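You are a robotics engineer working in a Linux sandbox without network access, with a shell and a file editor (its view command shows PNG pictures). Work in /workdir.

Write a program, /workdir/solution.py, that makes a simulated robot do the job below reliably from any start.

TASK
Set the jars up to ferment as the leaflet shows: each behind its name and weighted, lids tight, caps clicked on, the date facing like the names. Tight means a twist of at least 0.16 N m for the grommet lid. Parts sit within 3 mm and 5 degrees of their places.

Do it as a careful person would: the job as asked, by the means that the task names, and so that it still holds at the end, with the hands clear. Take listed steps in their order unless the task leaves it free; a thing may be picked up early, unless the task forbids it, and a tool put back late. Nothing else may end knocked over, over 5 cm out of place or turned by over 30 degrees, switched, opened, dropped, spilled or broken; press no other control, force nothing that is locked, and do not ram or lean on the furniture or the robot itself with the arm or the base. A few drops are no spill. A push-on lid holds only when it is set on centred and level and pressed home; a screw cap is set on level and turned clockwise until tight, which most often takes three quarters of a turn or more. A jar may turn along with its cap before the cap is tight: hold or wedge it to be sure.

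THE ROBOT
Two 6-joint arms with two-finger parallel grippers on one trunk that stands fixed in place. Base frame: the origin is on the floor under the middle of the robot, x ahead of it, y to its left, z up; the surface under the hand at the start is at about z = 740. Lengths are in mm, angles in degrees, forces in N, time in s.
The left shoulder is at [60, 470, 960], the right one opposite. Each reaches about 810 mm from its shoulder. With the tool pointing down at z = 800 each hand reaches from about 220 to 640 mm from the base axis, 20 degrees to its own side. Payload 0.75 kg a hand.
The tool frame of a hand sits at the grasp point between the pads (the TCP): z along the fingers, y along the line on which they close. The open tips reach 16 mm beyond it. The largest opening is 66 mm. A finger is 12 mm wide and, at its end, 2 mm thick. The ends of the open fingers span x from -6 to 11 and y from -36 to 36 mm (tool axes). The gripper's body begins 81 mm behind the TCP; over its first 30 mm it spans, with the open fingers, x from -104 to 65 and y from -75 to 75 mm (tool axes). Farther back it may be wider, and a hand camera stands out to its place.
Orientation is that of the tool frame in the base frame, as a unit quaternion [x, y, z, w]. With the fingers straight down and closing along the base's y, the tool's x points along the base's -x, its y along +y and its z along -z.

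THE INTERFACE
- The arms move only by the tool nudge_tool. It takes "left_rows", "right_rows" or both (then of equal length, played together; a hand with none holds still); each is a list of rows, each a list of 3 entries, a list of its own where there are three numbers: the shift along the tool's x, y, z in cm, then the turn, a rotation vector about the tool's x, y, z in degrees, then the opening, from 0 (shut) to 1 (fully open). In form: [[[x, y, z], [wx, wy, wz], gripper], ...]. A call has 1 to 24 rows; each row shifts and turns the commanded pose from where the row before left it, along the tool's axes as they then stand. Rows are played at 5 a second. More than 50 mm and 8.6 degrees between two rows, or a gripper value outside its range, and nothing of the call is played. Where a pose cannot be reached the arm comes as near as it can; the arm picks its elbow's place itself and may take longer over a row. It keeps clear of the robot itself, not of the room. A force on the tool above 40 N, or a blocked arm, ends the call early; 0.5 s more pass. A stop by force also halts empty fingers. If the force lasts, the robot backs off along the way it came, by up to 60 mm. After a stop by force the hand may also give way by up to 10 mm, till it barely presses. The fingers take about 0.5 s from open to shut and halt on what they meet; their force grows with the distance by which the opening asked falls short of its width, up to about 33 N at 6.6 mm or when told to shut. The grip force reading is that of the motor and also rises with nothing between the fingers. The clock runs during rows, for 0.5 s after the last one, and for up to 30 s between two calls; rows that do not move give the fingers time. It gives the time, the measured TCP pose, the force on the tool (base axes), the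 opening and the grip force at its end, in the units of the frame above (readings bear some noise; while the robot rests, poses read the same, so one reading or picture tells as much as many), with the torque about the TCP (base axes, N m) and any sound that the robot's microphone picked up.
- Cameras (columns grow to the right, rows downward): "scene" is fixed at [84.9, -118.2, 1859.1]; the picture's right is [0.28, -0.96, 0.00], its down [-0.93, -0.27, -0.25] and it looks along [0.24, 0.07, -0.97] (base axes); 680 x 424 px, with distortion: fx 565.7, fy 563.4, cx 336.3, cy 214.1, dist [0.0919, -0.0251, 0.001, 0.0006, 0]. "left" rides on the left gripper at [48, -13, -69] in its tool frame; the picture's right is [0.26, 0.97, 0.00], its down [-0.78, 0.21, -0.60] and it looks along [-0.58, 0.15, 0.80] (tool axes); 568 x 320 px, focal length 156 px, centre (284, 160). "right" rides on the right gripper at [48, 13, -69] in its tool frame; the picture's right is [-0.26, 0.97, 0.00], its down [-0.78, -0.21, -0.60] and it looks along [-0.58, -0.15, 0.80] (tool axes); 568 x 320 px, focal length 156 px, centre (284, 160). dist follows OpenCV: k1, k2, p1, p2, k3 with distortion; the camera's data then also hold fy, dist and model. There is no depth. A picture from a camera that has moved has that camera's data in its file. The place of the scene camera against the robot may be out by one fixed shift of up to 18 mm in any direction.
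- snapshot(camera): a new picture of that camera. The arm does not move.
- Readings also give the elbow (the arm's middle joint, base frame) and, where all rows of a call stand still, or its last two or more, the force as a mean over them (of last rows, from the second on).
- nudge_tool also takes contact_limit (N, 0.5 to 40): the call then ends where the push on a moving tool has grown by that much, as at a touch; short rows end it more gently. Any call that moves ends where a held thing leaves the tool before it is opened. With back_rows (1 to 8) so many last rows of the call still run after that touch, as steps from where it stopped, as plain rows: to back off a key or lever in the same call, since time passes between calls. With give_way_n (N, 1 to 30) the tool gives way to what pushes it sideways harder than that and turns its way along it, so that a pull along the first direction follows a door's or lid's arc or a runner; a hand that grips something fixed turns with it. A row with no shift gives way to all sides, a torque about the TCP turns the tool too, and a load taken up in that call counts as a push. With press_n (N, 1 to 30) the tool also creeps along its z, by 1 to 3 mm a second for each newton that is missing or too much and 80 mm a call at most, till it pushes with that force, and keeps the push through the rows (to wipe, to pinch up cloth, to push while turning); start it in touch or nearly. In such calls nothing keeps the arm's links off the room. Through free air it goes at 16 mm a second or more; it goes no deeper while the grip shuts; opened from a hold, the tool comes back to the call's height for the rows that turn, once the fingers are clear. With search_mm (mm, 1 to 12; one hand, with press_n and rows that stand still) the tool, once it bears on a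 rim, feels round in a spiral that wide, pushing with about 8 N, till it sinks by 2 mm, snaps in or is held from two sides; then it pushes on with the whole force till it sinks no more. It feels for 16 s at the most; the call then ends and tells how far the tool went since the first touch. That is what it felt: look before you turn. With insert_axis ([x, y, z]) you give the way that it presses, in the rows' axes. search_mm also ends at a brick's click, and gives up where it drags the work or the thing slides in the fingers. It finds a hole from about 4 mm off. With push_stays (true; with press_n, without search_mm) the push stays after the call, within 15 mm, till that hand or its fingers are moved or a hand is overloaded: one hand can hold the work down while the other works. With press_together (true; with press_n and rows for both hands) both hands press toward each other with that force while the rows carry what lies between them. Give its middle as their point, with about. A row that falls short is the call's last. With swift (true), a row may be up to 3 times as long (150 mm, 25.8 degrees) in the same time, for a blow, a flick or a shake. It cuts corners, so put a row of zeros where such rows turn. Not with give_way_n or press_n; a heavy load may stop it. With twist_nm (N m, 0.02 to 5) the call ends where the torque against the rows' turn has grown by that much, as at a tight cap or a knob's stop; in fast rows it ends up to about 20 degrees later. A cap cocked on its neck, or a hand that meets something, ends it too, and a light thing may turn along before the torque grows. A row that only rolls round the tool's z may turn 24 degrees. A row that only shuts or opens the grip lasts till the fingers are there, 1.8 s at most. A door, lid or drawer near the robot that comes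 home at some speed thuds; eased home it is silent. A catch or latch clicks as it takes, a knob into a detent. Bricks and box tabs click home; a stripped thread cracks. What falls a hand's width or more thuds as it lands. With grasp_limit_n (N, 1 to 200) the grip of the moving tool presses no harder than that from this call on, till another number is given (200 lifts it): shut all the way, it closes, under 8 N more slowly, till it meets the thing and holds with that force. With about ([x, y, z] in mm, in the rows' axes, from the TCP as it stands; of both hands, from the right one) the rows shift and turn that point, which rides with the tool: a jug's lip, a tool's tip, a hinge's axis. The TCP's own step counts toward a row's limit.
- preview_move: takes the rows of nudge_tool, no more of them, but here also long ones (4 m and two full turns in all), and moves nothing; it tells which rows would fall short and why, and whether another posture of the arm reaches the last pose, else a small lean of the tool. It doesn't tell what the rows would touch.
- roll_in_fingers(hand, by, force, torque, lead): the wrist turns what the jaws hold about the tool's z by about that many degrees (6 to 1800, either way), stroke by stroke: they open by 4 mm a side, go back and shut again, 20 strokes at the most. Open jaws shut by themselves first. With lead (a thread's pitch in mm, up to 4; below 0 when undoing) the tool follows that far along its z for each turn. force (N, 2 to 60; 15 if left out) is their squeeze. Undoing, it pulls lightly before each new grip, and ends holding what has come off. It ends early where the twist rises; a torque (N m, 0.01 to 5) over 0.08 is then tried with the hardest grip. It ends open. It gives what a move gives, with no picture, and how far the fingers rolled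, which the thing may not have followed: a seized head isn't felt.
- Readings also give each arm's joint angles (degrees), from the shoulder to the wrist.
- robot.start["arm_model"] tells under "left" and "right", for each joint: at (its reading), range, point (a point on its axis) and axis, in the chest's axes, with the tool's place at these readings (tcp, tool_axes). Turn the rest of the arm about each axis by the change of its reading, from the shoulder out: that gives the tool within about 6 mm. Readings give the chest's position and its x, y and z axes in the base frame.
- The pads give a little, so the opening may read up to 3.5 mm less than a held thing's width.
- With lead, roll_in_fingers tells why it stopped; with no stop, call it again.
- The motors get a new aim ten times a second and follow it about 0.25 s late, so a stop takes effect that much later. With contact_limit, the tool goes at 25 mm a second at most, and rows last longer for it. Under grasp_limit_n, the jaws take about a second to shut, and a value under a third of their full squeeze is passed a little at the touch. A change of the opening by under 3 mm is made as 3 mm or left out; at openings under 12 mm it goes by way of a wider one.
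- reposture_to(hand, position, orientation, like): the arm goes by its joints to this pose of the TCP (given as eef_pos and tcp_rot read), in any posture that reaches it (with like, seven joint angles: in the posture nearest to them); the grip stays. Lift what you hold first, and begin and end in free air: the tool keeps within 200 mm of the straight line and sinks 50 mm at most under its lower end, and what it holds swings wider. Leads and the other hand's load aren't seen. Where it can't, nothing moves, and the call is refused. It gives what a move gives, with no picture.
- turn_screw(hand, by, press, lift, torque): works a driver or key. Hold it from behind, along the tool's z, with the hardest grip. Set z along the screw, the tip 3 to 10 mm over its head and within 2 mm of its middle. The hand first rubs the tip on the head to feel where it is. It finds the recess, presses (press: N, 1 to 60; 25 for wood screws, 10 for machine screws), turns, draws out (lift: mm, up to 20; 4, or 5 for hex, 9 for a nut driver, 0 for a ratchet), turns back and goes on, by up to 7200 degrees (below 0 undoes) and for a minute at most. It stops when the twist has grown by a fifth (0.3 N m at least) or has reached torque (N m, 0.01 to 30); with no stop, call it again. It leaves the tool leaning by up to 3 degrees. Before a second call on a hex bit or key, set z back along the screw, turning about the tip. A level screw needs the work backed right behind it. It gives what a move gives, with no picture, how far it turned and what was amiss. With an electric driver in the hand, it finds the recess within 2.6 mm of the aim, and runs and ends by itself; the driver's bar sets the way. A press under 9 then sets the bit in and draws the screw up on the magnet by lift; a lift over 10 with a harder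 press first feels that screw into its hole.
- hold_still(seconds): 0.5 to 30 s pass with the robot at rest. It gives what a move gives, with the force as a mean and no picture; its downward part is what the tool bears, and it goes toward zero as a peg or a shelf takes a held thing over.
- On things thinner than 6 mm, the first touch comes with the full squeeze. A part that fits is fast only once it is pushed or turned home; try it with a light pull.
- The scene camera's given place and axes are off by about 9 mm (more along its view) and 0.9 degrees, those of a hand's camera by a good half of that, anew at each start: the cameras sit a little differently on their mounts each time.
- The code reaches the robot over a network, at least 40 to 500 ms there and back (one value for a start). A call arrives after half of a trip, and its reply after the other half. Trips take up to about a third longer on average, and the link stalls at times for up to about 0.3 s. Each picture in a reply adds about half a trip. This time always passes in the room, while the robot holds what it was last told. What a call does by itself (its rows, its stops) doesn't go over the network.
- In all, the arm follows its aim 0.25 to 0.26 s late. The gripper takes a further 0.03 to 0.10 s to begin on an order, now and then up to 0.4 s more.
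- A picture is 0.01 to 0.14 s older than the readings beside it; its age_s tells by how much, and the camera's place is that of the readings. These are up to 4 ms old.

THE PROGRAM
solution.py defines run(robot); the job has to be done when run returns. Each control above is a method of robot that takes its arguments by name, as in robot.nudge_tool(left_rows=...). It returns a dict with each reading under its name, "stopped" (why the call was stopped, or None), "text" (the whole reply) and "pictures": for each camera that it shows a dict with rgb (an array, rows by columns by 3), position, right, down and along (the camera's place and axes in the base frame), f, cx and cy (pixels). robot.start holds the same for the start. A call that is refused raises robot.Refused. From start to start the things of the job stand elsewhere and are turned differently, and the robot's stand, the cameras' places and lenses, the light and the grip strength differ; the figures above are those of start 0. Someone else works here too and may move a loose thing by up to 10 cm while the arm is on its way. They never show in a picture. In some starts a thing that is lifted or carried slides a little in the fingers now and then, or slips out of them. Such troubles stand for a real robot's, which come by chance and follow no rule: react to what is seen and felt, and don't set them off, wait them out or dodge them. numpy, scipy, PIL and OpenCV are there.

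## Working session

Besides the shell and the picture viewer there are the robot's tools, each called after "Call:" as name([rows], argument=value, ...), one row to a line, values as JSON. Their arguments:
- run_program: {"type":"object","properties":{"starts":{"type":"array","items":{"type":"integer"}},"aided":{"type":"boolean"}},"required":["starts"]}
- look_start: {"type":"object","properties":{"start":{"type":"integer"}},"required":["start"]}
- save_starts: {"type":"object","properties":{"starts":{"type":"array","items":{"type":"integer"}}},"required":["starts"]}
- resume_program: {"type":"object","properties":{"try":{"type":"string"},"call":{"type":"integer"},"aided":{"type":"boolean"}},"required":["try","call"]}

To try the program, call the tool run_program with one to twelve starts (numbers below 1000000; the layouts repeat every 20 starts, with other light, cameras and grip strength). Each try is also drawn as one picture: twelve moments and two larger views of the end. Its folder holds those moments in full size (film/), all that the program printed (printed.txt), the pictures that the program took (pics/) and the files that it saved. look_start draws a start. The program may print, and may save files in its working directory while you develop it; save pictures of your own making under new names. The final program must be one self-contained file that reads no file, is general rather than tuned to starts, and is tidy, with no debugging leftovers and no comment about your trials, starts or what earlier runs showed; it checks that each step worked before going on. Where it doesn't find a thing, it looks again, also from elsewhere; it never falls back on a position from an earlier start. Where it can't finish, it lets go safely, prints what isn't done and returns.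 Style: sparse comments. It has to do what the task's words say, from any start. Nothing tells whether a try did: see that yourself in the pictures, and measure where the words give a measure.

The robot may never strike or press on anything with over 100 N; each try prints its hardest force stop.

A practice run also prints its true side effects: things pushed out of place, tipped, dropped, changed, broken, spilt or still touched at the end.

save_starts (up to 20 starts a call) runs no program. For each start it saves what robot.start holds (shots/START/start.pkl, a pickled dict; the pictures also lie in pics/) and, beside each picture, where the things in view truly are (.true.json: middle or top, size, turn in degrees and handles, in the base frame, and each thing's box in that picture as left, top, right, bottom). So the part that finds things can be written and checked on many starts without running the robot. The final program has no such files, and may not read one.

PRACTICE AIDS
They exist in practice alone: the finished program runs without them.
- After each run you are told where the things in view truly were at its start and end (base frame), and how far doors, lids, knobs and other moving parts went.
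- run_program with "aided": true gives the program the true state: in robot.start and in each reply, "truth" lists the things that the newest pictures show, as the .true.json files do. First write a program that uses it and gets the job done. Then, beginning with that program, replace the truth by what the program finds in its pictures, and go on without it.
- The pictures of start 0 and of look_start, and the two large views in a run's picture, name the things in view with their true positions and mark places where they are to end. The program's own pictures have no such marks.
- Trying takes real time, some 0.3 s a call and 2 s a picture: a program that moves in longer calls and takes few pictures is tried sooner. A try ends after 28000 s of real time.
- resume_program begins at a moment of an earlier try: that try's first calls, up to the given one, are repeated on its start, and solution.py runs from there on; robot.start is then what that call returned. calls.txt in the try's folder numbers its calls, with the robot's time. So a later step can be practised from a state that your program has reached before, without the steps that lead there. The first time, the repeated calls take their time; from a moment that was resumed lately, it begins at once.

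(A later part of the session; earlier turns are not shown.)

```bash
cd /workdir; ls; wc -l src/*
```

```text
backup
dev
pics
runs
shots
solution.py
src
start0
view
   78 src/a_head.py
  215 src/b_arm.py
  290 src/c_view.py
  171 src/d_things.py
  124 src/da_find.py
  135 src/e_plan.py
  133 src/f_load.py
  211 src/g_scene.py
  280 src/h_job.py
   11 src/z_run.py
 1648 total
```

```bash
cd /workdir; cat src/a_head.py src/b_arm.py
```

```text
"""Sets up the fermenting set in the leaflet's order: slate, jars, weights, lids, airlocks, caps."""
from contextlib import suppress
from dataclasses import dataclass, field, replace
from itertools import chain, combinations, cycle, product

import cv2
import numpy as np
from scipy.optimize import least_squares, minimize
from scipy.spatial.transform import Rotation

X, Y, Z = np.eye(3)


class Trouble(Exception):
    """A step did not work."""


def turn(degrees):
    return cv2.Rodrigues(np.radians(np.asarray(degrees, float)))[0]


def turn_of(matrix):
    return Rotation.from_matrix(matrix).as_rotvec(degrees=True)


def norm(v):
    return float(np.linalg.norm(v))


def unit(v):
    return v / (np.linalg.norm(v, axis=-1, keepdims=True) + 1e-12)


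def heading(v):
    return float(np.degrees(np.arctan2(v[1], v[0])))


def at_height(p, z):
    return np.array([p[0], p[1], z], float)


def grid(xs, ys, zs):
    return np.stack(np.meshgrid(xs, ys, zs, indexing="ij"), axis=-1).reshape(-1, 3)


@dataclass
class Pose:
    p: np.ndarray
    R: np.ndarray = field(default_factory=lambda: np.eye(3))

    def __matmul__(self, other):
        if isinstance(other, Pose):
            return Pose(self.p + self.R @ other.p, self.R @ other.R)
        return self.p + np.asarray(other, float) @ self.R.T

    def inv(self):
        return Pose(-self.R.T @ self.p, self.R.T)

    def shifted(self, by):
        return Pose(self.p + by, self.R)

    def towards(self, other, part):
        return Pose(self.p + part * (other.p - self.p), turn(part * turn_of(other.R @ self.R.T)) @ self.R)

    @property
    def yaw(self):
        return heading(np.cross(self.R[:, 1], Z))

    @property
    def tilt(self):
        return float(np.degrees(np.arccos(np.clip(abs(self.R[2, 2]), 0, 1))))


def pointing(yaw, lean=0.0):
    """Tool axes: fingers down, the camera looking towards `yaw`, the fingers leaning that way."""
    return turn(yaw * Z) @ turn((180 - lean) * Y)


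UPPER_ARM, FOREARM, HAND = np.array([60.0, 0, 300]), 300.0, 199.7
ELBOW = 2
LOWEST = np.array([-172, -100, 22, -172, 8, -172])
HIGHEST = np.array([172, 67, 174, 172, 122, 172])
SAG = np.array([0, -0.135, -0.19, -0.8, -0.8, 0])  # degrees per N m
GIVE = np.array([1.0, 0.25, 0.3, 4, 1.5, 5.5])  # degrees per N m
FRICTION = np.array([0.25, 0.5, 0.5, 0.12, 0.2, 0.4])  # degrees
RUN_UP = np.array([0.35, 0.9, 0.7, 0.3, -0.8, 0.5])  # degrees, enough to set every joint sliding
MOUNTS = {"left": Pose(np.array([47.8, -12.5, -69.3]), turn([-31.15, -24.0, 72.4])),
          "right": Pose(np.array([47.9, 12.5, -70.0]), turn([-25.7, -33.37, 100.8]))}
OFFSET, BASE, MOUNT_TURN, MOUNT_SHIFT, LENS, FLEX = (slice(*s) for s in
                                                     ((0, 6), (6, 9), (9, 12), (12, 15), (15, 18), (18, 20)))
SPREAD = np.repeat([3, 8, 0.6, 6, 0.5, 0.04], [6, 3, 3, 3, 3, 2])
WIDEST = 66.0
PAD, TIPS = np.array([0.0, 0, 11]), np.array([2.0, 0, 16.8])


class Arm:
    """One arm. Poses are true ones; `errors` holds how they differ from the motors' readings."""

    def __init__(self, robot, name):
        self.robot, self.name = robot, name
        self.side = 1 if name == "left" else -1
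        self.shoulder = np.add(robot.start["chest position"], robot.start["arm_model"][name]["point"][1])
        self.errors = np.zeros(len(SPREAD))
        self.grip = WIDEST
        self.trim, self.drag = np.array([0, 0.7, 0.6, -0.4, 0.2, 0]), np.zeros(6)
        self.push = np.zeros(3)
        self.sightings, self.snapped = [], False
        self.read(robot.start)
        self.aim, self.command = self.q.copy(), self.q.copy()

    def chain(self, q):
        s = self.side
        upper = turn(-s * q[0] * Z) @ turn(q[1] * Y)
        fore = upper @ turn((q[2] - 90) * Y)
        rolled = fore @ turn(-s * q[3] * X)
        hand = rolled @ turn(q[4] * Y) @ turn(-s * q[5] * X) @ turn(90 * Y)
        elbow = self.shoulder + upper @ UPPER_ARM
        wrist = elbow + FOREARM * fore[:, 0]
        axes = np.array([-s * Z, upper[:, 1], upper[:, 1], -s * fore[:, 0], rolled[:, 1], -s * hand[:, 2]])
        points = np.array([self.shoulder, self.shoulder, elbow, wrist, wrist, wrist])
        return Pose(wrist + HAND * hand[:, 2], hand), axes, points

    def solve(self, pose):
        w = pose.p - HAND * pose.R[:, 2] - self.shoulder
        a, b, d = norm(UPPER_ARM), FOREARM, norm(w)
        crank = np.degrees(np.arctan2(UPPER_ARM[0], UPPER_ARM[2]))
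        at_shoulder, at_elbow = np.degrees(np.arccos(np.clip(
            [(a * a + d * d - b * b) / (2 * a * d), (a * a + b * b - d * d) / (2 * a * b)], -1, 1)))
        lift = np.degrees(np.arctan2(np.hypot(w[0], w[1]), w[2])) - at_shoulder - crank
        bend = 180 - at_elbow + crank
        m = (turn(heading(w) * Z) @ turn((lift + bend - 90) * Y)).T @ pose.R @ turn(-90 * Y)
        wrist = np.degrees([np.arctan2(m[1, 0], -m[2, 0]), np.arccos(np.clip(m[0, 0], -1, 1)),
                            np.arctan2(m[0, 1], m[0, 2])])
        return np.array([-self.side * heading(w), lift, bend, -self.side * wrist[0], wrist[1], -self.side * wrist[2]])

    def gravity(self, q):
        tool, axes, points = self.chain(q)
        shoulder, elbow, wrist = points[1:4]
        torque = np.zeros(6)
        for joints, mass, centre in ((2, 0.8, (shoulder + elbow) / 2), (3, 0.75, (elbow + wrist) / 2),
                                     (5, 0.9, wrist + 0.45 * (tool.p - wrist))):
            arm = centre - points[:joints]
            torque[:joints] += 9.81e-3 * mass * (arm[:, 0] * axes[:joints, 1] - arm[:, 1] * axes[:joints, 0])
        return torque

    def offsets(self, q, errors):
        off = errors[OFFSET].copy()
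        off[1:3] += errors[FLEX] * (self.gravity(q)[1:3] - [8, 3.7])
        return off

    def tool_at(self, q, errors=None):
        errors = self.errors if errors is None else errors
        return self.chain(q + self.offsets(q, errors))[0].shifted(errors[BASE])

    def joints_at(self, pose):
        q = self.solve(pose.shifted(-self.errors[BASE]))
        return q - self.offsets(q, self.errors)

    def joints_for(self, pose, spare=0.0):
        """Joint values for the pose, drawn in towards the shoulder till the elbow is bent well enough."""
        q, least = self.joints_at(pose), LOWEST[ELBOW] + spare
        while q[ELBOW] < least:
            pose = pose.shifted((0.3 + 0.15 * (least - q[ELBOW])) * unit(at_height(self.shoulder - pose.p, 0)))
            q = self.joints_at(pose)
        return q

    def within_reach(self, pose, spare=0.0):
        return self.tool_at(self.joints_for(pose, spare))

    def mount(self, errors=None):
        errors = self.errors if errors is None else errors
        nominal = MOUNTS[self.name]
        return Pose(nominal.p + errors[MOUNT_SHIFT], turn(errors[MOUNT_TURN]) @ nominal.R)

    def reaches(self, pose, spare=0.0):
        q = self.joints_at(pose)
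        return bool(np.all(q > LOWEST + spare) and np.all(q < HIGHEST - spare))

    @property
    def tool(self):
        return self.tool_at(self.q)

    def read(self, reply):
        def get(key):
            return reply[f"{self.name}_{key}"]
        self.q = self.solve(Pose(np.array(get("eef_pos")), Rotation.from_quat(get("tcp_rot")).as_matrix()))
        self.opening = get("opening")
        self.force = np.array(reply.get(f"{self.name}_mean force", get("contact_force")))
        self.torque = np.array(get("wrist_torque"))
        self.snapped |= "snap" in reply.get("text", "")
        return reply

    def play(self, commands):
        """Plays joint commands as rows of nudge_tool."""
        path = [self.command]
        for command in commands:
            step = self.chain(path[-1])[0].inv() @ self.chain(command)[0]
            parts = int(max(norm(step.p) / 42, norm(turn_of(step.R)) / 7.8)) + 1
            path += list(np.linspace(path[-1], command, parts + 1)[1:])
        for first in range(1, len(path), 24):
            part = path[first - 1:first + 24]
            poses = [self.chain(command)[0] for command in part]
            steps = [a.inv() @ b for a, b in zip(poses, poses[1:])]
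            rows = [[(step.p / 10).tolist(), turn_of(step.R).tolist(), self.grip / WIDEST] for step in steps]
            try:
                reply = self.read(self.robot.nudge_tool(**{self.name + "_rows": rows}))
            except self.robot.Refused as refusal:
                raise Trouble(str(refusal)) from refusal
            self.command = part[-1]
            if reply["stopped"] or "out of reach" in reply["text"]:
                self.push = np.zeros(3)
                self.relax()
                self.command = self.q.copy() if reply["stopped"] else self.command_for(self.q)
                raise Trouble(reply["stopped"] or f"the {self.name} arm cannot get there")

    def command_for(self, q):
        tool, axes, points = self.chain(q)
        torque = np.sum(axes * np.cross(tool @ PAD - points, self.push), axis=1) / 1000
        return q + SAG * self.gravity(q) + GIVE * torque + self.drag + self.trim

    def commands_for(self, path):
        """Commands that make the joints follow a path in spite of their sag and friction."""
        commands = []
        for q in path:
            self.drag = np.clip(self.drag + 5 * (q - self.aim), -FRICTION, FRICTION)
            self.aim = q
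            commands.append(self.command_for(q))
        return commands

    def follow(self, path, rest=0):
        self.play(self.commands_for(path + path[-1:] * rest))

    def relax(self):
        """From the next command on, aims at where the arm is."""
        self.aim, self.drag = self.q.copy(), np.zeros(6)

    def line(self, start, goal, speed):
        rows = int(max(norm(goal.p - start.p) * 5 / speed, norm(turn_of(goal.R @ start.R.T)) / 6.5)) + 1
        return [self.joints_for(start.towards(goal, k / rows)) for k in range(1, rows + 1)]

    def sweep(self, start, end):
        """Joint values from `start` to `end`, eased at both ends."""
        shift = self.chain(start)[0].inv() @ self.chain(end)[0]
        rows = int(max(norm(shift.p) / 28, norm(turn_of(shift.R)) / 5.5, max(abs(end - start)) / 7)) + 1
        parts = np.arange(1, rows + 1) / rows
        return [start + (part - np.sin(2 * np.pi * part) / 12) * (end - start) for part in parts]

    @property
    def goal(self):
        return self.tool_at(self.aim)

    def move(self, *goals, speed=190, rest=0):
        path, start = [], self.goal
        for goal in goals:
            path += self.line(start, goal, speed)
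            start = goal
        self.follow(path, rest)

    def press(self, force, rest=1):
        """Brings the push of the fingers to `force`, where they are aimed."""
        commands = []
        for self.push in np.linspace(self.push, force, int(norm(force - self.push) / 2.5) + 2)[1:]:
            commands.append(self.command_for(self.aim))
        self.play(commands + commands[-1:] * rest)

    def fingers(self, opening):
        self.grip = opening
        self.play([self.command] * 3)

    def learn(self, gain, most):
        """Trims the commands by a part of what the joints fall short."""
        self.trim = np.clip(self.trim + np.clip(gain * (self.aim - self.q), -most, most), -3, 3)

    def settle(self, goal, within, point=PAD, tries=4):
        """Comes down on `goal` again and again, till `point` of the tool is near its place, above all sideways."""
        q, sideways = self.joints_for(goal), unit(np.cross(Z, goal.p - self.shoulder))
        for k in range(tries):
            self.follow([q - RUN_UP * part for part in (1, 1, 0.65, 0.3, 0)])
            miss = self.tool @ point - self.goal @ point
            self.learn(max(0.85 / (1 + 0.7 * k), 0.3), 2)
            if abs(miss @ sideways) < within and norm(miss) < within + 2:
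                break
        self.drag[[0, 3, 5]] = 0

    def look(self):
        picture = self.robot.snapshot(camera=self.name)["pictures"][self.name]
        axes = Rotation.from_matrix(np.array([picture[k] for k in ("right", "down", "along")]).T).as_matrix()
        camera = Pose(np.array(picture["position"], float), axes)
        self.sightings.append((self.chain(self.q)[0].inv() @ camera).p)
        given = Pose(np.median(self.sightings, axis=0), MOUNTS[self.name].R)
        return View(self, picture, self.solve(camera @ given.inv()), self.opening)
```

```bash
cd /workdir; cat src/e_plan.py src/f_load.py
```

```text
def clearance(points, blocks):
    return min(block.distance(points).min() for block in blocks)


def hand_points(opening):
    sections = np.array([[[-1.5, 0, 16.8], [5.3, 0, 16.8], [5.3, 2.2, 16.8], [-1.5, 2.2, 16.8]],
                         [[-18, 4.6, -30], [18, 4.6, -30], [18, 23, -30], [-18, 23, -30]],
                         [[-25, 7, -55], [33, 7, -55], [33, 39, -55], [-25, 39, -55]]])
    finger = np.vstack([np.linspace(a, b, 6).reshape(-1, 3) for a, b in zip(sections, sections[1:])]) + opening / 2 * Y
    body = grid([-38, 0, 38], np.linspace(-75, 75, 7), [-81])
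    bracket = grid([-104, -82, -60], [-28, 0, 28], [-81])
    camera = grid([28, 48, 68], [-36, -12, 12, 36], [-62])
    return np.vstack([finger, finger * [1, -1, 1], body, bracket, camera])


def thing_points(kind):
    if kind is SLATE:
        return grid([0], [-25, 0, 25], [0, 35])
    return np.vstack([np.zeros(3)] + [circle(kind.radius, z * Z, 12).points for z in (0, kind.height / 2)])


def grip_pose(kind, place, yaw, lean):
    axes = pointing(yaw, lean)
    return Pose(place + (kind.pads + 0.08 * lean) * Z - axes @ PAD, axes)


def stance(arm, kind, place, lean, blocks):
    """The cost and yaw of the best way for the hand to hold a thing at a place, if there is one."""
    outward = heading(place.p - arm.shoulder)
    yaws = [place.yaw] if kind is SLATE else outward + np.arange(-90, 91, 15)
    found, hand = [], hand_points(kind.gap)
    for yaw in sorted(yaws, key=lambda yaw: abs(yaw - outward)):
        tool = grip_pose(kind, place.p, yaw, lean)
        above = tool.shifted(kind.headroom * Z)
        if arm.reaches(tool, 2) and arm.reaches(above, 2):
            room, stretch = clearance(tool @ hand, blocks), max(50 - arm.joints_at(above)[ELBOW], 0)
            if room > 1.5:
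                cramp = 2 * max(12 - room, 0) + 4 * max(5 - room, 0)
                found.append((abs(yaw - outward) / 12 + cramp + 0.4 * stretch, yaw))
            if room > 12:
                break
    return min(found, default=None)


@dataclass
class Leg:
    """One arm takes a thing to a place."""
    cost: float
    arm: Arm
    lean: float
    take_yaw: float
    put_yaw: float
    place: Pose
    last: bool = False


def least_lean(arm, kind, places):
    """How far the hand has to lean outward to get there at all."""
    leans = np.radians(np.arange(0, 61, 5))
    away = np.linalg.norm((places - arm.shoulder - arm.errors[BASE])[..., :2], axis=-1, keepdims=True)
    up = places[..., 2:] + kind.pads + kind.headroom - arm.shoulder[2] + (HAND + PAD[2]) * np.cos(leans)
    return 5 * np.sum(np.hypot(away - (HAND + PAD[2]) * np.sin(leans), up) > 603, axis=-1)


def plan_leg(arm, kind, start, place, most, blocks, take_blocks):
    least = max(least_lean(arm, kind, start.p), least_lean(arm, kind, place.p))
    legs = []
    for lean in np.arange(least, min(most, least + 25) + 1, 5):
        put = stance(arm, kind, place, lean, blocks)
        take = put and stance(arm, kind, start, lean, take_blocks)
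        if take:
            legs.append(Leg(0.6 * lean + take[0] + put[0], arm, lean, take[1], put[1], place))
            if take[0] + put[0] < 3:
                break
    return min(legs, key=lambda leg: leg.cost, default=None)


def relays(arms, thing, seat, blocks, seat_blocks, spots):
    """Costs and first legs of routes by way of a free spot, where the thing is taken anew."""
    kind = thing.kind
    room = np.min([block.distance(spots + Z) for block in blocks], axis=0) - kind.radius
    spots, room = spots[room > 6], room[room > 6]
    way = np.linalg.norm(spots - thing.pose.p, axis=1)
    for first, second in product(arms, arms):
        leans = [np.maximum(least_lean(arm, kind, spots), least_lean(arm, kind, end.p))
                 for arm, end in ((first, thing.pose), (second, seat))]
        guess = leans[0] + 2 * leans[1] + np.maximum(22 - room, 0) + 0.02 * way
        tried, found = [], 0
        for k in np.argsort(guess):
            if found == 6 or len(tried) == 40:
                break
            if leans[0][k] > 35 or leans[1][k] > kind.lean or any(norm(spots[k] - spot.p) < 17 for spot in tried):
                continue
            tried.append(Pose(spots[k]))
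            two = plan_leg(second, kind, tried[-1], seat, kind.lean, seat_blocks, blocks)
            one = two and plan_leg(first, kind, thing.pose, tried[-1], 35, blocks, blocks)
            if one:
                found += 1
                yield 18 + 0.5 * one.cost + two.cost + 0.2 * guess[k], one


def plan_route(arms, thing, seat, blocks, seat_blocks, spots):
    """The next leg on a thing's way to its seat."""
    direct = [plan_leg(arm, thing.kind, thing.pose, seat, thing.kind.lean, seat_blocks, blocks) for arm in arms]
    routes = [(leg.cost, replace(leg, last=True)) for leg in direct if leg]
    if thing.kind.stands_alone and not any(cost < 18 for cost, _ in routes):
        routes += relays(arms, thing, seat, blocks, seat_blocks, spots)
    if not routes:
        raise Trouble(f"no arm can bring the {thing} to its place")
    return min(routes, key=lambda route: route[0])[1]


def plan_path(arm, goal, points, blocks, floor):
    """Joint values that take `points` of the tool up, and on over the blocks to `goal`; far ways over `floor`."""
    def raised(pose, z):
        return arm.within_reach(Pose(at_height(pose.p, max(z, pose.p[2])), pose.R))

    def room(path, floor=0):
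        swept = np.array([arm.tool_at(q) @ points for q in path])
        return min(clearance(swept, blocks), swept[..., 2].min() - floor)

    start, best = arm.goal, None
    ends = min(room([arm.aim]), room([arm.joints_for(goal)]), 8)
    for z in np.arange(min(start.p[2], goal.p[2]), 1090, 15):
        up, over = raised(start, z), raised(goal, z)
        across = arm.sweep(arm.joints_for(up), arm.joints_for(over))
        rise, rest = arm.line(start, up, 120), across + arm.line(over, goal, 120)
        score = min(room(across, floor if norm((goal.p - start.p)[:2]) > 70 else 0) - 14, room(rise + rest) - ends + 1)
        if best is None or score > best[0]:
            best = score, rise, rest
        if score >= 0:
            break
    if best[0] < -8:
        raise Trouble("there is no free way for the hand")
    return best[1:]


SLIDES = grid(np.arange(-7, 7.1, 0.5), [0], np.arange(-5, 11.1, 1))
TIPPINGS = np.array([0, -4, 4, -8, 8, -13, 13, -18, 18])
HOLD_SPREAD = [1, 0.7, 0.7, 0.7, 1, 0.8]
TIP_COST, SHIFT_COST = 0.004, 0.006
AIMS = grid(np.arange(-5, 5.1, 0.25), np.arange(-5, 5.1, 0.25), [0]).reshape(41, 41, 3)  # outward and sideways


@dataclass
class Load:
    """A thing between the fingers."""
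    arm: Arm
    thing: Thing
    hold: Pose  # in the tool's frame
    origin: Pose = None  # where it was taken
    seated: bool = False
    hanging: float = 0.0  # the fingers' opening once it hangs by its top
    misses: list = field(default_factory=list)  # where it came down without going in
    overshoot: float = 0.6  # how far beyond its aim it tends to come down

    @property
    def pose(self):
        return self.arm.tool @ self.hold

    @property
    def held(self):
        return abs(self.arm.opening - (self.hanging or self.thing.kind.width)) < 4

    def note_slide(self):
        """A thing that has slid down may still hang by its narrower top."""
        kind = self.thing.kind
        if not self.hanging and 8 < self.arm.opening <= kind.width - 4:
            self.hold, self.hanging = self.hold.shifted((kind.height - 4 - kind.pads) * Z), self.arm.opening

    def tool_for(self, pose):
        return pose @ self.hold.inv()

    def move(self, *poses, **options):
        self.arm.move(*map(self.tool_for, poses), **options)

    def settle(self, pose, within, tries):
        self.arm.settle(self.tool_for(pose), within, self.hold.p, tries)

    def bear(self, force, aside=np.zeros(3)):
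        """Presses the thing down with that force; 0 just carries it."""
        self.arm.press((self.thing.kind.weight * (force <= 0) - force) * Z + aside)

    def sight(self, view):
        """Measures how the thing sits in the fingers, where it may have slid. False if it isn't made out."""
        kind, guesses = self.thing.kind, []
        for tip in TIPPINGS[abs(TIPPINGS) <= kind.tips]:
            pose = view.tool @ Pose(PAD, turn(tip * Y)) @ self.hold.shifted(-PAD)
            outline = outline_of(kind, pose.inv() @ view.camera.p, not self.seated)
            shifts = SLIDES @ view.tool.R.T
            scores = agreement(view, outline.moved(pose), shifts, view.hidden)
            shift = shifts[np.argmax(scores - SHIFT_COST * np.linalg.norm(shifts, axis=1))]
            pose, met = fit(view, outline, pose.shifted(shift), HOLD_SPREAD, view.hidden, kind.pads * Z)
            score = agreement(view, outline.moved(pose), np.zeros(3), view.hidden)
            guesses.append((score - TIP_COST * abs(tip) - SHIFT_COST * norm(shift), met, view.tool.inv() @ pose))
        _, met, hold = max(guesses, key=lambda guess: guess[0])
        if met > 0.4:
            self.hold = hold
        return met > 0.4

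    def hides(self, view):
        return view.cover(view.hidden.copy(), view.tool @ self.hold @ bulk(self.thing.kind))

    def within_reach(self, seat):
        """The seat's pose, tilted towards the arm if the thing has tipped too far in the fingers to get there level."""
        kind, axis = self.thing.kind, unit(np.cross(seat.p - self.arm.shoulder, Z))
        for tilt in range(4 if kind.stands_alone else 16):
            pose = Pose(seat.p, turn(tilt * axis) @ seat.R)
            if self.arm.joints_at(self.tool_for(pose.shifted(kind.headroom * Z)))[ELBOW] > LOWEST[ELBOW] + 3:
                return pose
        raise Trouble(f"the {self.thing} has tipped in the fingers")

    def best_aim(self):
        """Where, from the seat as it is seen, the way in most likely lies."""
        odds = (4 + np.sum(((AIMS - 0.3 * X) / [1.2, 1.1, 1]) ** 2, axis=2)) ** -3.0
        for miss in self.misses:
            odds *= 1 - 0.6 * np.exp(-np.sum((AIMS - miss) ** 2, axis=2))
        return AIMS.reshape(-1, 3)[np.argmax(blur(odds, 2.5))]

    def peck(self, rim):
        """Comes down lightly on the rim of a seat. True if the thing went in."""
        self.move(rim.shifted(6 * Z), speed=40)
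        self.move(rim.shifted(-2 * Z), speed=18)
        for force in (1.5, 3, 4.5):
            self.bear(force)
            if self.pose.p[2] < rim.p[2] - 3.3:
                return norm((self.pose.p - rim.p)[:2]) < 5
            if self.arm.force[2] > 4.5:
                break
        high = self.pose.p[2] - rim.p[2]  # it rests on the rim, which tells how far it sticks out
        self.hold = self.hold.shifted((np.clip(high, -1.8, 0.8) - high) * self.arm.tool.R[2])
        self.arm.push = self.thing.kind.weight * Z
        return False

    def lower(self, seat):
        """Goes down till the thing stands. True if that is at the seat."""
        self.arm.push = np.zeros(3)
        start, end = self.arm.goal @ self.hold, seat.shifted(-Z)
        stages = int((start.p[2] - end.p[2]) / 9) + 1
        for stage in range(1, stages + 1):
            self.move(start.towards(end, stage / stages), speed=30)
            if stage < stages and self.arm.force[2] > 9:
                return False
        if self.arm.force[2] > 20:
            self.arm.relax()
        for force in (2, 4, 7, 10):
            self.bear(force)
            down = self.pose.p[2] < seat.p[2] + min(self.thing.kind.depth / 2, 6)
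            if down and (force > 4 or self.arm.force[2] > 3):
                return True
        return False

    def steer(self, seat, force):
        """Presses down, and makes up for the hand's drift to the side."""
        drift = at_height(self.pose.p - seat.p, 0)
        self.arm.aim = self.arm.joints_for(self.arm.goal.shifted(-0.6 * drift))
        self.bear(force)

    def click(self, seat, most):
        """Presses harder and harder till a snap is heard or the fingers slide, and eases off without lifting."""
        force = 3
        while force < most and not self.arm.snapped and self.pose.p[2] > seat.p[2] - 3.5:
            force += 3
            self.steer(seat, force)
        slid = max(seat.p[2] - 2 - self.pose.p[2], 0)
        self.arm.aim = self.arm.joints_for(self.arm.goal.shifted(-slid * Z))
        for force in (*np.arange(force - slid - 6, 1, -6), 1):
            self.steer(seat, force)
```

```bash
cd /workdir; cat src/g_scene.py
```

```text
PLACES = np.vstack([POCKETS, SLOT])
PLACE_NAMES = ("left pocket", "middle pocket", "right pocket", "slot")
VIEW_Z, CLOSE_VIEW_Z = 1000, 945
COUNTS = {CAP: 3, LID: 3, JAR: 3, WEIGHT: 3, AIRLOCK: 3, SLATE: 1}
CONTENTS = grid(range(-14, 15, 4), range(-14, 15, 4), [76])
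CAP_TOP = grid(range(-10, 11, 2), range(-10, 11, 2), [CAP.height])
SLATE_FACE = grid([-3], range(-20, 21), range(30, 66))
NAME_PLATE = grid([-44], range(-36, 37, 2), range(-24, -7, 2))


class Scene:
    """What is known of the table, and how the hands get about over it."""

    def __init__(self, robot):
        self.arms = [Arm(robot, "left"), Arm(robot, "right")]
        self.caddy = self.mat = self.load = self.slate_turn = None
        self.things, self.stacks = [], [[] for _ in PLACES]
        self.fixtures = [Block(Pose(np.zeros(3)), 900, 900, 0, 900)]
        self.shifts = cycle((30, -30, 0, 15, -15))  # each search looks from somewhere else

    def loose(self, kind=None):
        placed = sum(self.stacks, [])
        return [thing for thing in self.things if thing not in placed and kind in (None, thing.kind)]

    def blocks(self, *without):
        caddy = [Block(self.caddy @ Pose(8 * X), 52, 150, 0, CADDY_Z)] if self.caddy else []
        return caddy + self.fixtures + [thing.block for thing in self.things if thing not in without]

    def spots(self):
        """Places on the mat where a thing can be set down for a while."""
        x, y = self.mat.half_x - 30, self.mat.half_y - 30
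        return self.mat.pose @ grid(np.arange(-x, x + 1, 6), np.arange(-y, y + 1, 12), [MAT_Z - CADDY_Z])

    def travel(self, arm, goal):
        load = self.load if self.load and self.load.arm is arm else None
        points = hand_points(arm.opening if load else max(arm.grip, arm.opening))
        if load:
            points = np.vstack([points, load.hold @ thing_points(load.thing.kind)])
        floor = max((thing.block.top for thing in self.loose() if not load or thing is not load.thing), default=0)
        rise, rest = plan_path(arm, goal, points, self.blocks(load and load.thing), floor)
        for path in (rise, rest) if load else (rise + rest,):
            arm.follow(path)
            if load and not load.held:
                raise Trouble(f"the {load.thing} has slid in the fingers")

    def park(self, arm):
        place = Pose(arm.shoulder + [250, 20 * arm.side, 50], pointing(0))
        if norm(arm.tool.p - place.p) > 30:
            arm.grip = WIDEST
            self.travel(arm, place)

    def make_room(self, arm):
        self.park(self.arms[arm is self.arms[0]])

    def arm_for(self, point):
        """The nearer arm, with the other one out of its way."""
        arm = min(self.arms, key=lambda arm: norm(arm.shoulder - point))
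        self.make_room(arm)
        return arm

    def view_from(self, arm, pose):
        """Looks from that pose, or from as near to it as the arm gets."""
        arm.grip = WIDEST
        self.travel(arm, arm.within_reach(pose, 8))
        arm.play([arm.command])
        return arm.look()

    def view_over(self, arm, point, yaw, lean=0, height=VIEW_Z):
        return self.view_from(arm, Pose(at_height(point - 45 * turn(yaw * Z)[:, 0], height), pointing(yaw, lean)))

    def view_round(self, point):
        arm = self.arm_for(point)
        outward = heading(point - arm.shoulder) + next(self.shifts) / 2
        lean = 20 * (norm((point - arm.shoulder)[:2]) > 540)
        return [self.view_over(arm, point + turn(outward * Z) @ [x, y, 0], outward + yaw, lean)
                for x, y, yaw in ((0, 75, -15), (45, 0, 0), (-10, -75, 15))]

    def view_half(self, arm, caddy, shift=0, height=VIEW_Z):
        return [self.view_over(arm, caddy @ [x + shift, arm.side * (y + shift), 0], arm.side * (yaw + shift), 0, height)
                for x, y, yaw in ((40, 110, 0), (130, 230, -20), (120, 350, -35), (40, 290, 0))]

    def calibrate(self, arm):
        """Learns the arm's errors from the caddy's edges. Gives the caddy's x, y and yaw, and the views."""
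        for x, y in ((330, 110), (400, 150), (270, 80), (330, 250), (400, 40)):
            arm.move(Pose(np.array([x, arm.side * y, 1030.0]), pointing(0)), rest=1)
            view = arm.look()
            match_fingers(arm, [view])
            view.update()
            values = spot_caddy(view)
            match = values is not None and match_caddy(view, caddy_pose(values))
            if match:
                break
        else:
            raise Trouble("the caddy was not found")
        views, matches = [view], [match]
        values = calibrate(arm, views, matches, values)
        for pose in calibration_poses(arm, caddy_pose(values)):
            arm.move(pose, rest=1)
            views.append(arm.look())
            matches.append(match_caddy(views[-1], caddy_pose(values)))
            match_fingers(arm, views)
            values = calibrate(arm, views, matches, values)
        if sum(map(bool, matches)) < 4:
            raise Trouble(f"the {arm.name} camera does not make out the caddy")
        return values, views

    def survey(self):
        caddies, views = [], []
        for arm in self.arms:
            self.make_room(arm)
            values, seen = self.calibrate(arm)
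            caddies.append(values)
            views += seen + self.view_half(arm, caddy_pose(values))
        self.caddy = unite(self.arms, caddies)
        while not self.take_stock(views):
            if len(views) > 45:
                raise Trouble("not all parts were found")
            views += self.view_all(CLOSE_VIEW_Z)
        self.note_fixtures()
        self.read_names()
        self.read_date()

    def view_all(self, height=VIEW_Z):
        views, shift = [], next(self.shifts)
        for arm in self.arms:
            self.make_room(arm)
            views += self.view_half(arm, self.caddy, shift, height)
        return views

    def take_stock(self, views):
        for view in views:
            view.update()
        plan = Plan(views, self.caddy)
        self.mat, self.things = plan.mat(), []
        for kind, count in COUNTS.items():
            taken = self.blocks()[:1] + [thing.block for thing in self.things]
            self.things += [Thing(kind, pose) for pose in plan.find(kind, count, self.mat, taken)]
        for jar in self.loose(JAR):
            jar.hue = plan.hue(jar.pose @ CONTENTS)
        return len(self.things) == sum(COUNTS.values())

    def note_fixtures(self):
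        """The robot's platform, the leaflet that leans behind the mat, and the stands of the airlocks and the slate."""
        self.fixtures = [Block(Pose(np.zeros(3)), 172, 700, 0, 825)]
        self.fixtures += [Block(self.mat.pose @ Pose((self.mat.half_x + 145 + 25 * k) * X), 115, 700, 0, 830 + 60 * k)
                          for k in range(4)]
        self.fixtures += [Block(Pose(thing.pose.p, self.caddy.R), 18, 36, 0, 778)
                          for thing in self.things if not thing.kind.stands_alone]

    def read_names(self):
        """The name plates have the colours of the jars' contents, so both sort alike by hue."""
        arm, views = self.arm_for(self.caddy.p), []
        for back in (70, 85, 55):
            views.append(self.view_from(arm, Pose(self.caddy @ [-back, 0, 115], pointing(self.caddy.yaw, 25))))
            plan = Plan(views, self.caddy)
            hues = [plan.hue(self.caddy @ (NAME_PLATE + pocket), -self.caddy.R[:, 0], 0.2, 15) for pocket in POCKETS]
            if np.diff(np.sort(hues)).min() > 8:
                for jar, place in zip(sorted(self.loose(JAR), key=lambda jar: jar.hue), np.argsort(hues)):
                    jar.place = place
                return
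        raise Trouble("the names could not be read")

    def read_date(self):
        """The slate has to be turned round if its near face, unlike the caddy's, bears no writing."""
        slate, = self.loose(SLATE)
        arm = self.arm_for(slate.pose.p)
        for back in (60, 75, 45):
            view = self.view_from(arm, Pose(slate.pose @ [-back, 0, 130], pointing(slate.pose.yaw, 20)))
            if self.locate(view, slate, 5):
                light = view.colours(slate.pose @ SLATE_FACE, -slate.pose.R[:, 0], 0.2)[:, 1]
                self.slate_turn = turn(180 * Z * (np.nanpercentile(light, 95) - np.nanmedian(light) < 0.3))
                return
        raise Trouble("the date could not be read")

    def jar_of(self, hue):
        return min((thing for thing in self.things if thing.kind is JAR), key=lambda jar: abs(jar.hue - hue))

    def seek(self, thing):
        """Finds a thing anew: round its last place, then all over the mat, with close looks at what may be it."""
        kind, taken = thing.kind, self.blocks()[:1] + [other.block for other in self.things if other is not thing]
        for area in (Block(thing.pose, 0, 0, 130, np.inf), self.mat):
            wide = Plan(self.view_all() if area is self.mat else self.view_round(thing.pose.p), self.caddy)
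            close = (Plan(self.view_round(point), self.caddy) for _, point in wide.peaks(kind, 2, area, taken))
            for plan in chain([wide], close):
                for pose in plan.find(kind, 3, area, taken):
                    if kind is not JAR or self.jar_of(plan.hue(pose @ CONTENTS)) is thing:
                        thing.pose = pose
                        return
        raise Trouble(f"the {thing} was not found")

    def locate(self, view, thing, reach, hidden=None):
        outline = outline_of(thing.kind, thing.pose.inv() @ view.camera.p)
        hidden = view.hidden if hidden is None else hidden
        pose, met = sight(view, outline, thing.pose, reach, hidden, 3.0 * (thing.kind is SLATE))
        if thing.kind is CAP and view.redness(pose @ CAP_TOP) < 0.27:  # a bare airlock has much the same outline
            return False
        if met > 0.45:
            thing.pose = pose
        return met > 0.45

    def locate_caddy(self, view, place, hidden):
        outline = CADDY_TOP + SLOT_RIM
        outline = outline[np.linalg.norm(outline.points - PLACES[place], axis=1) < 85]
        for thing in sum(self.stacks, []):
            view.cover(hidden, thing.pose @ bulk(thing.kind))
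        pose, met = sight(view, outline, self.caddy, 4, hidden, 0.7)
        if met > 0.45:
            self.caddy = pose
        return met > 0.45
```

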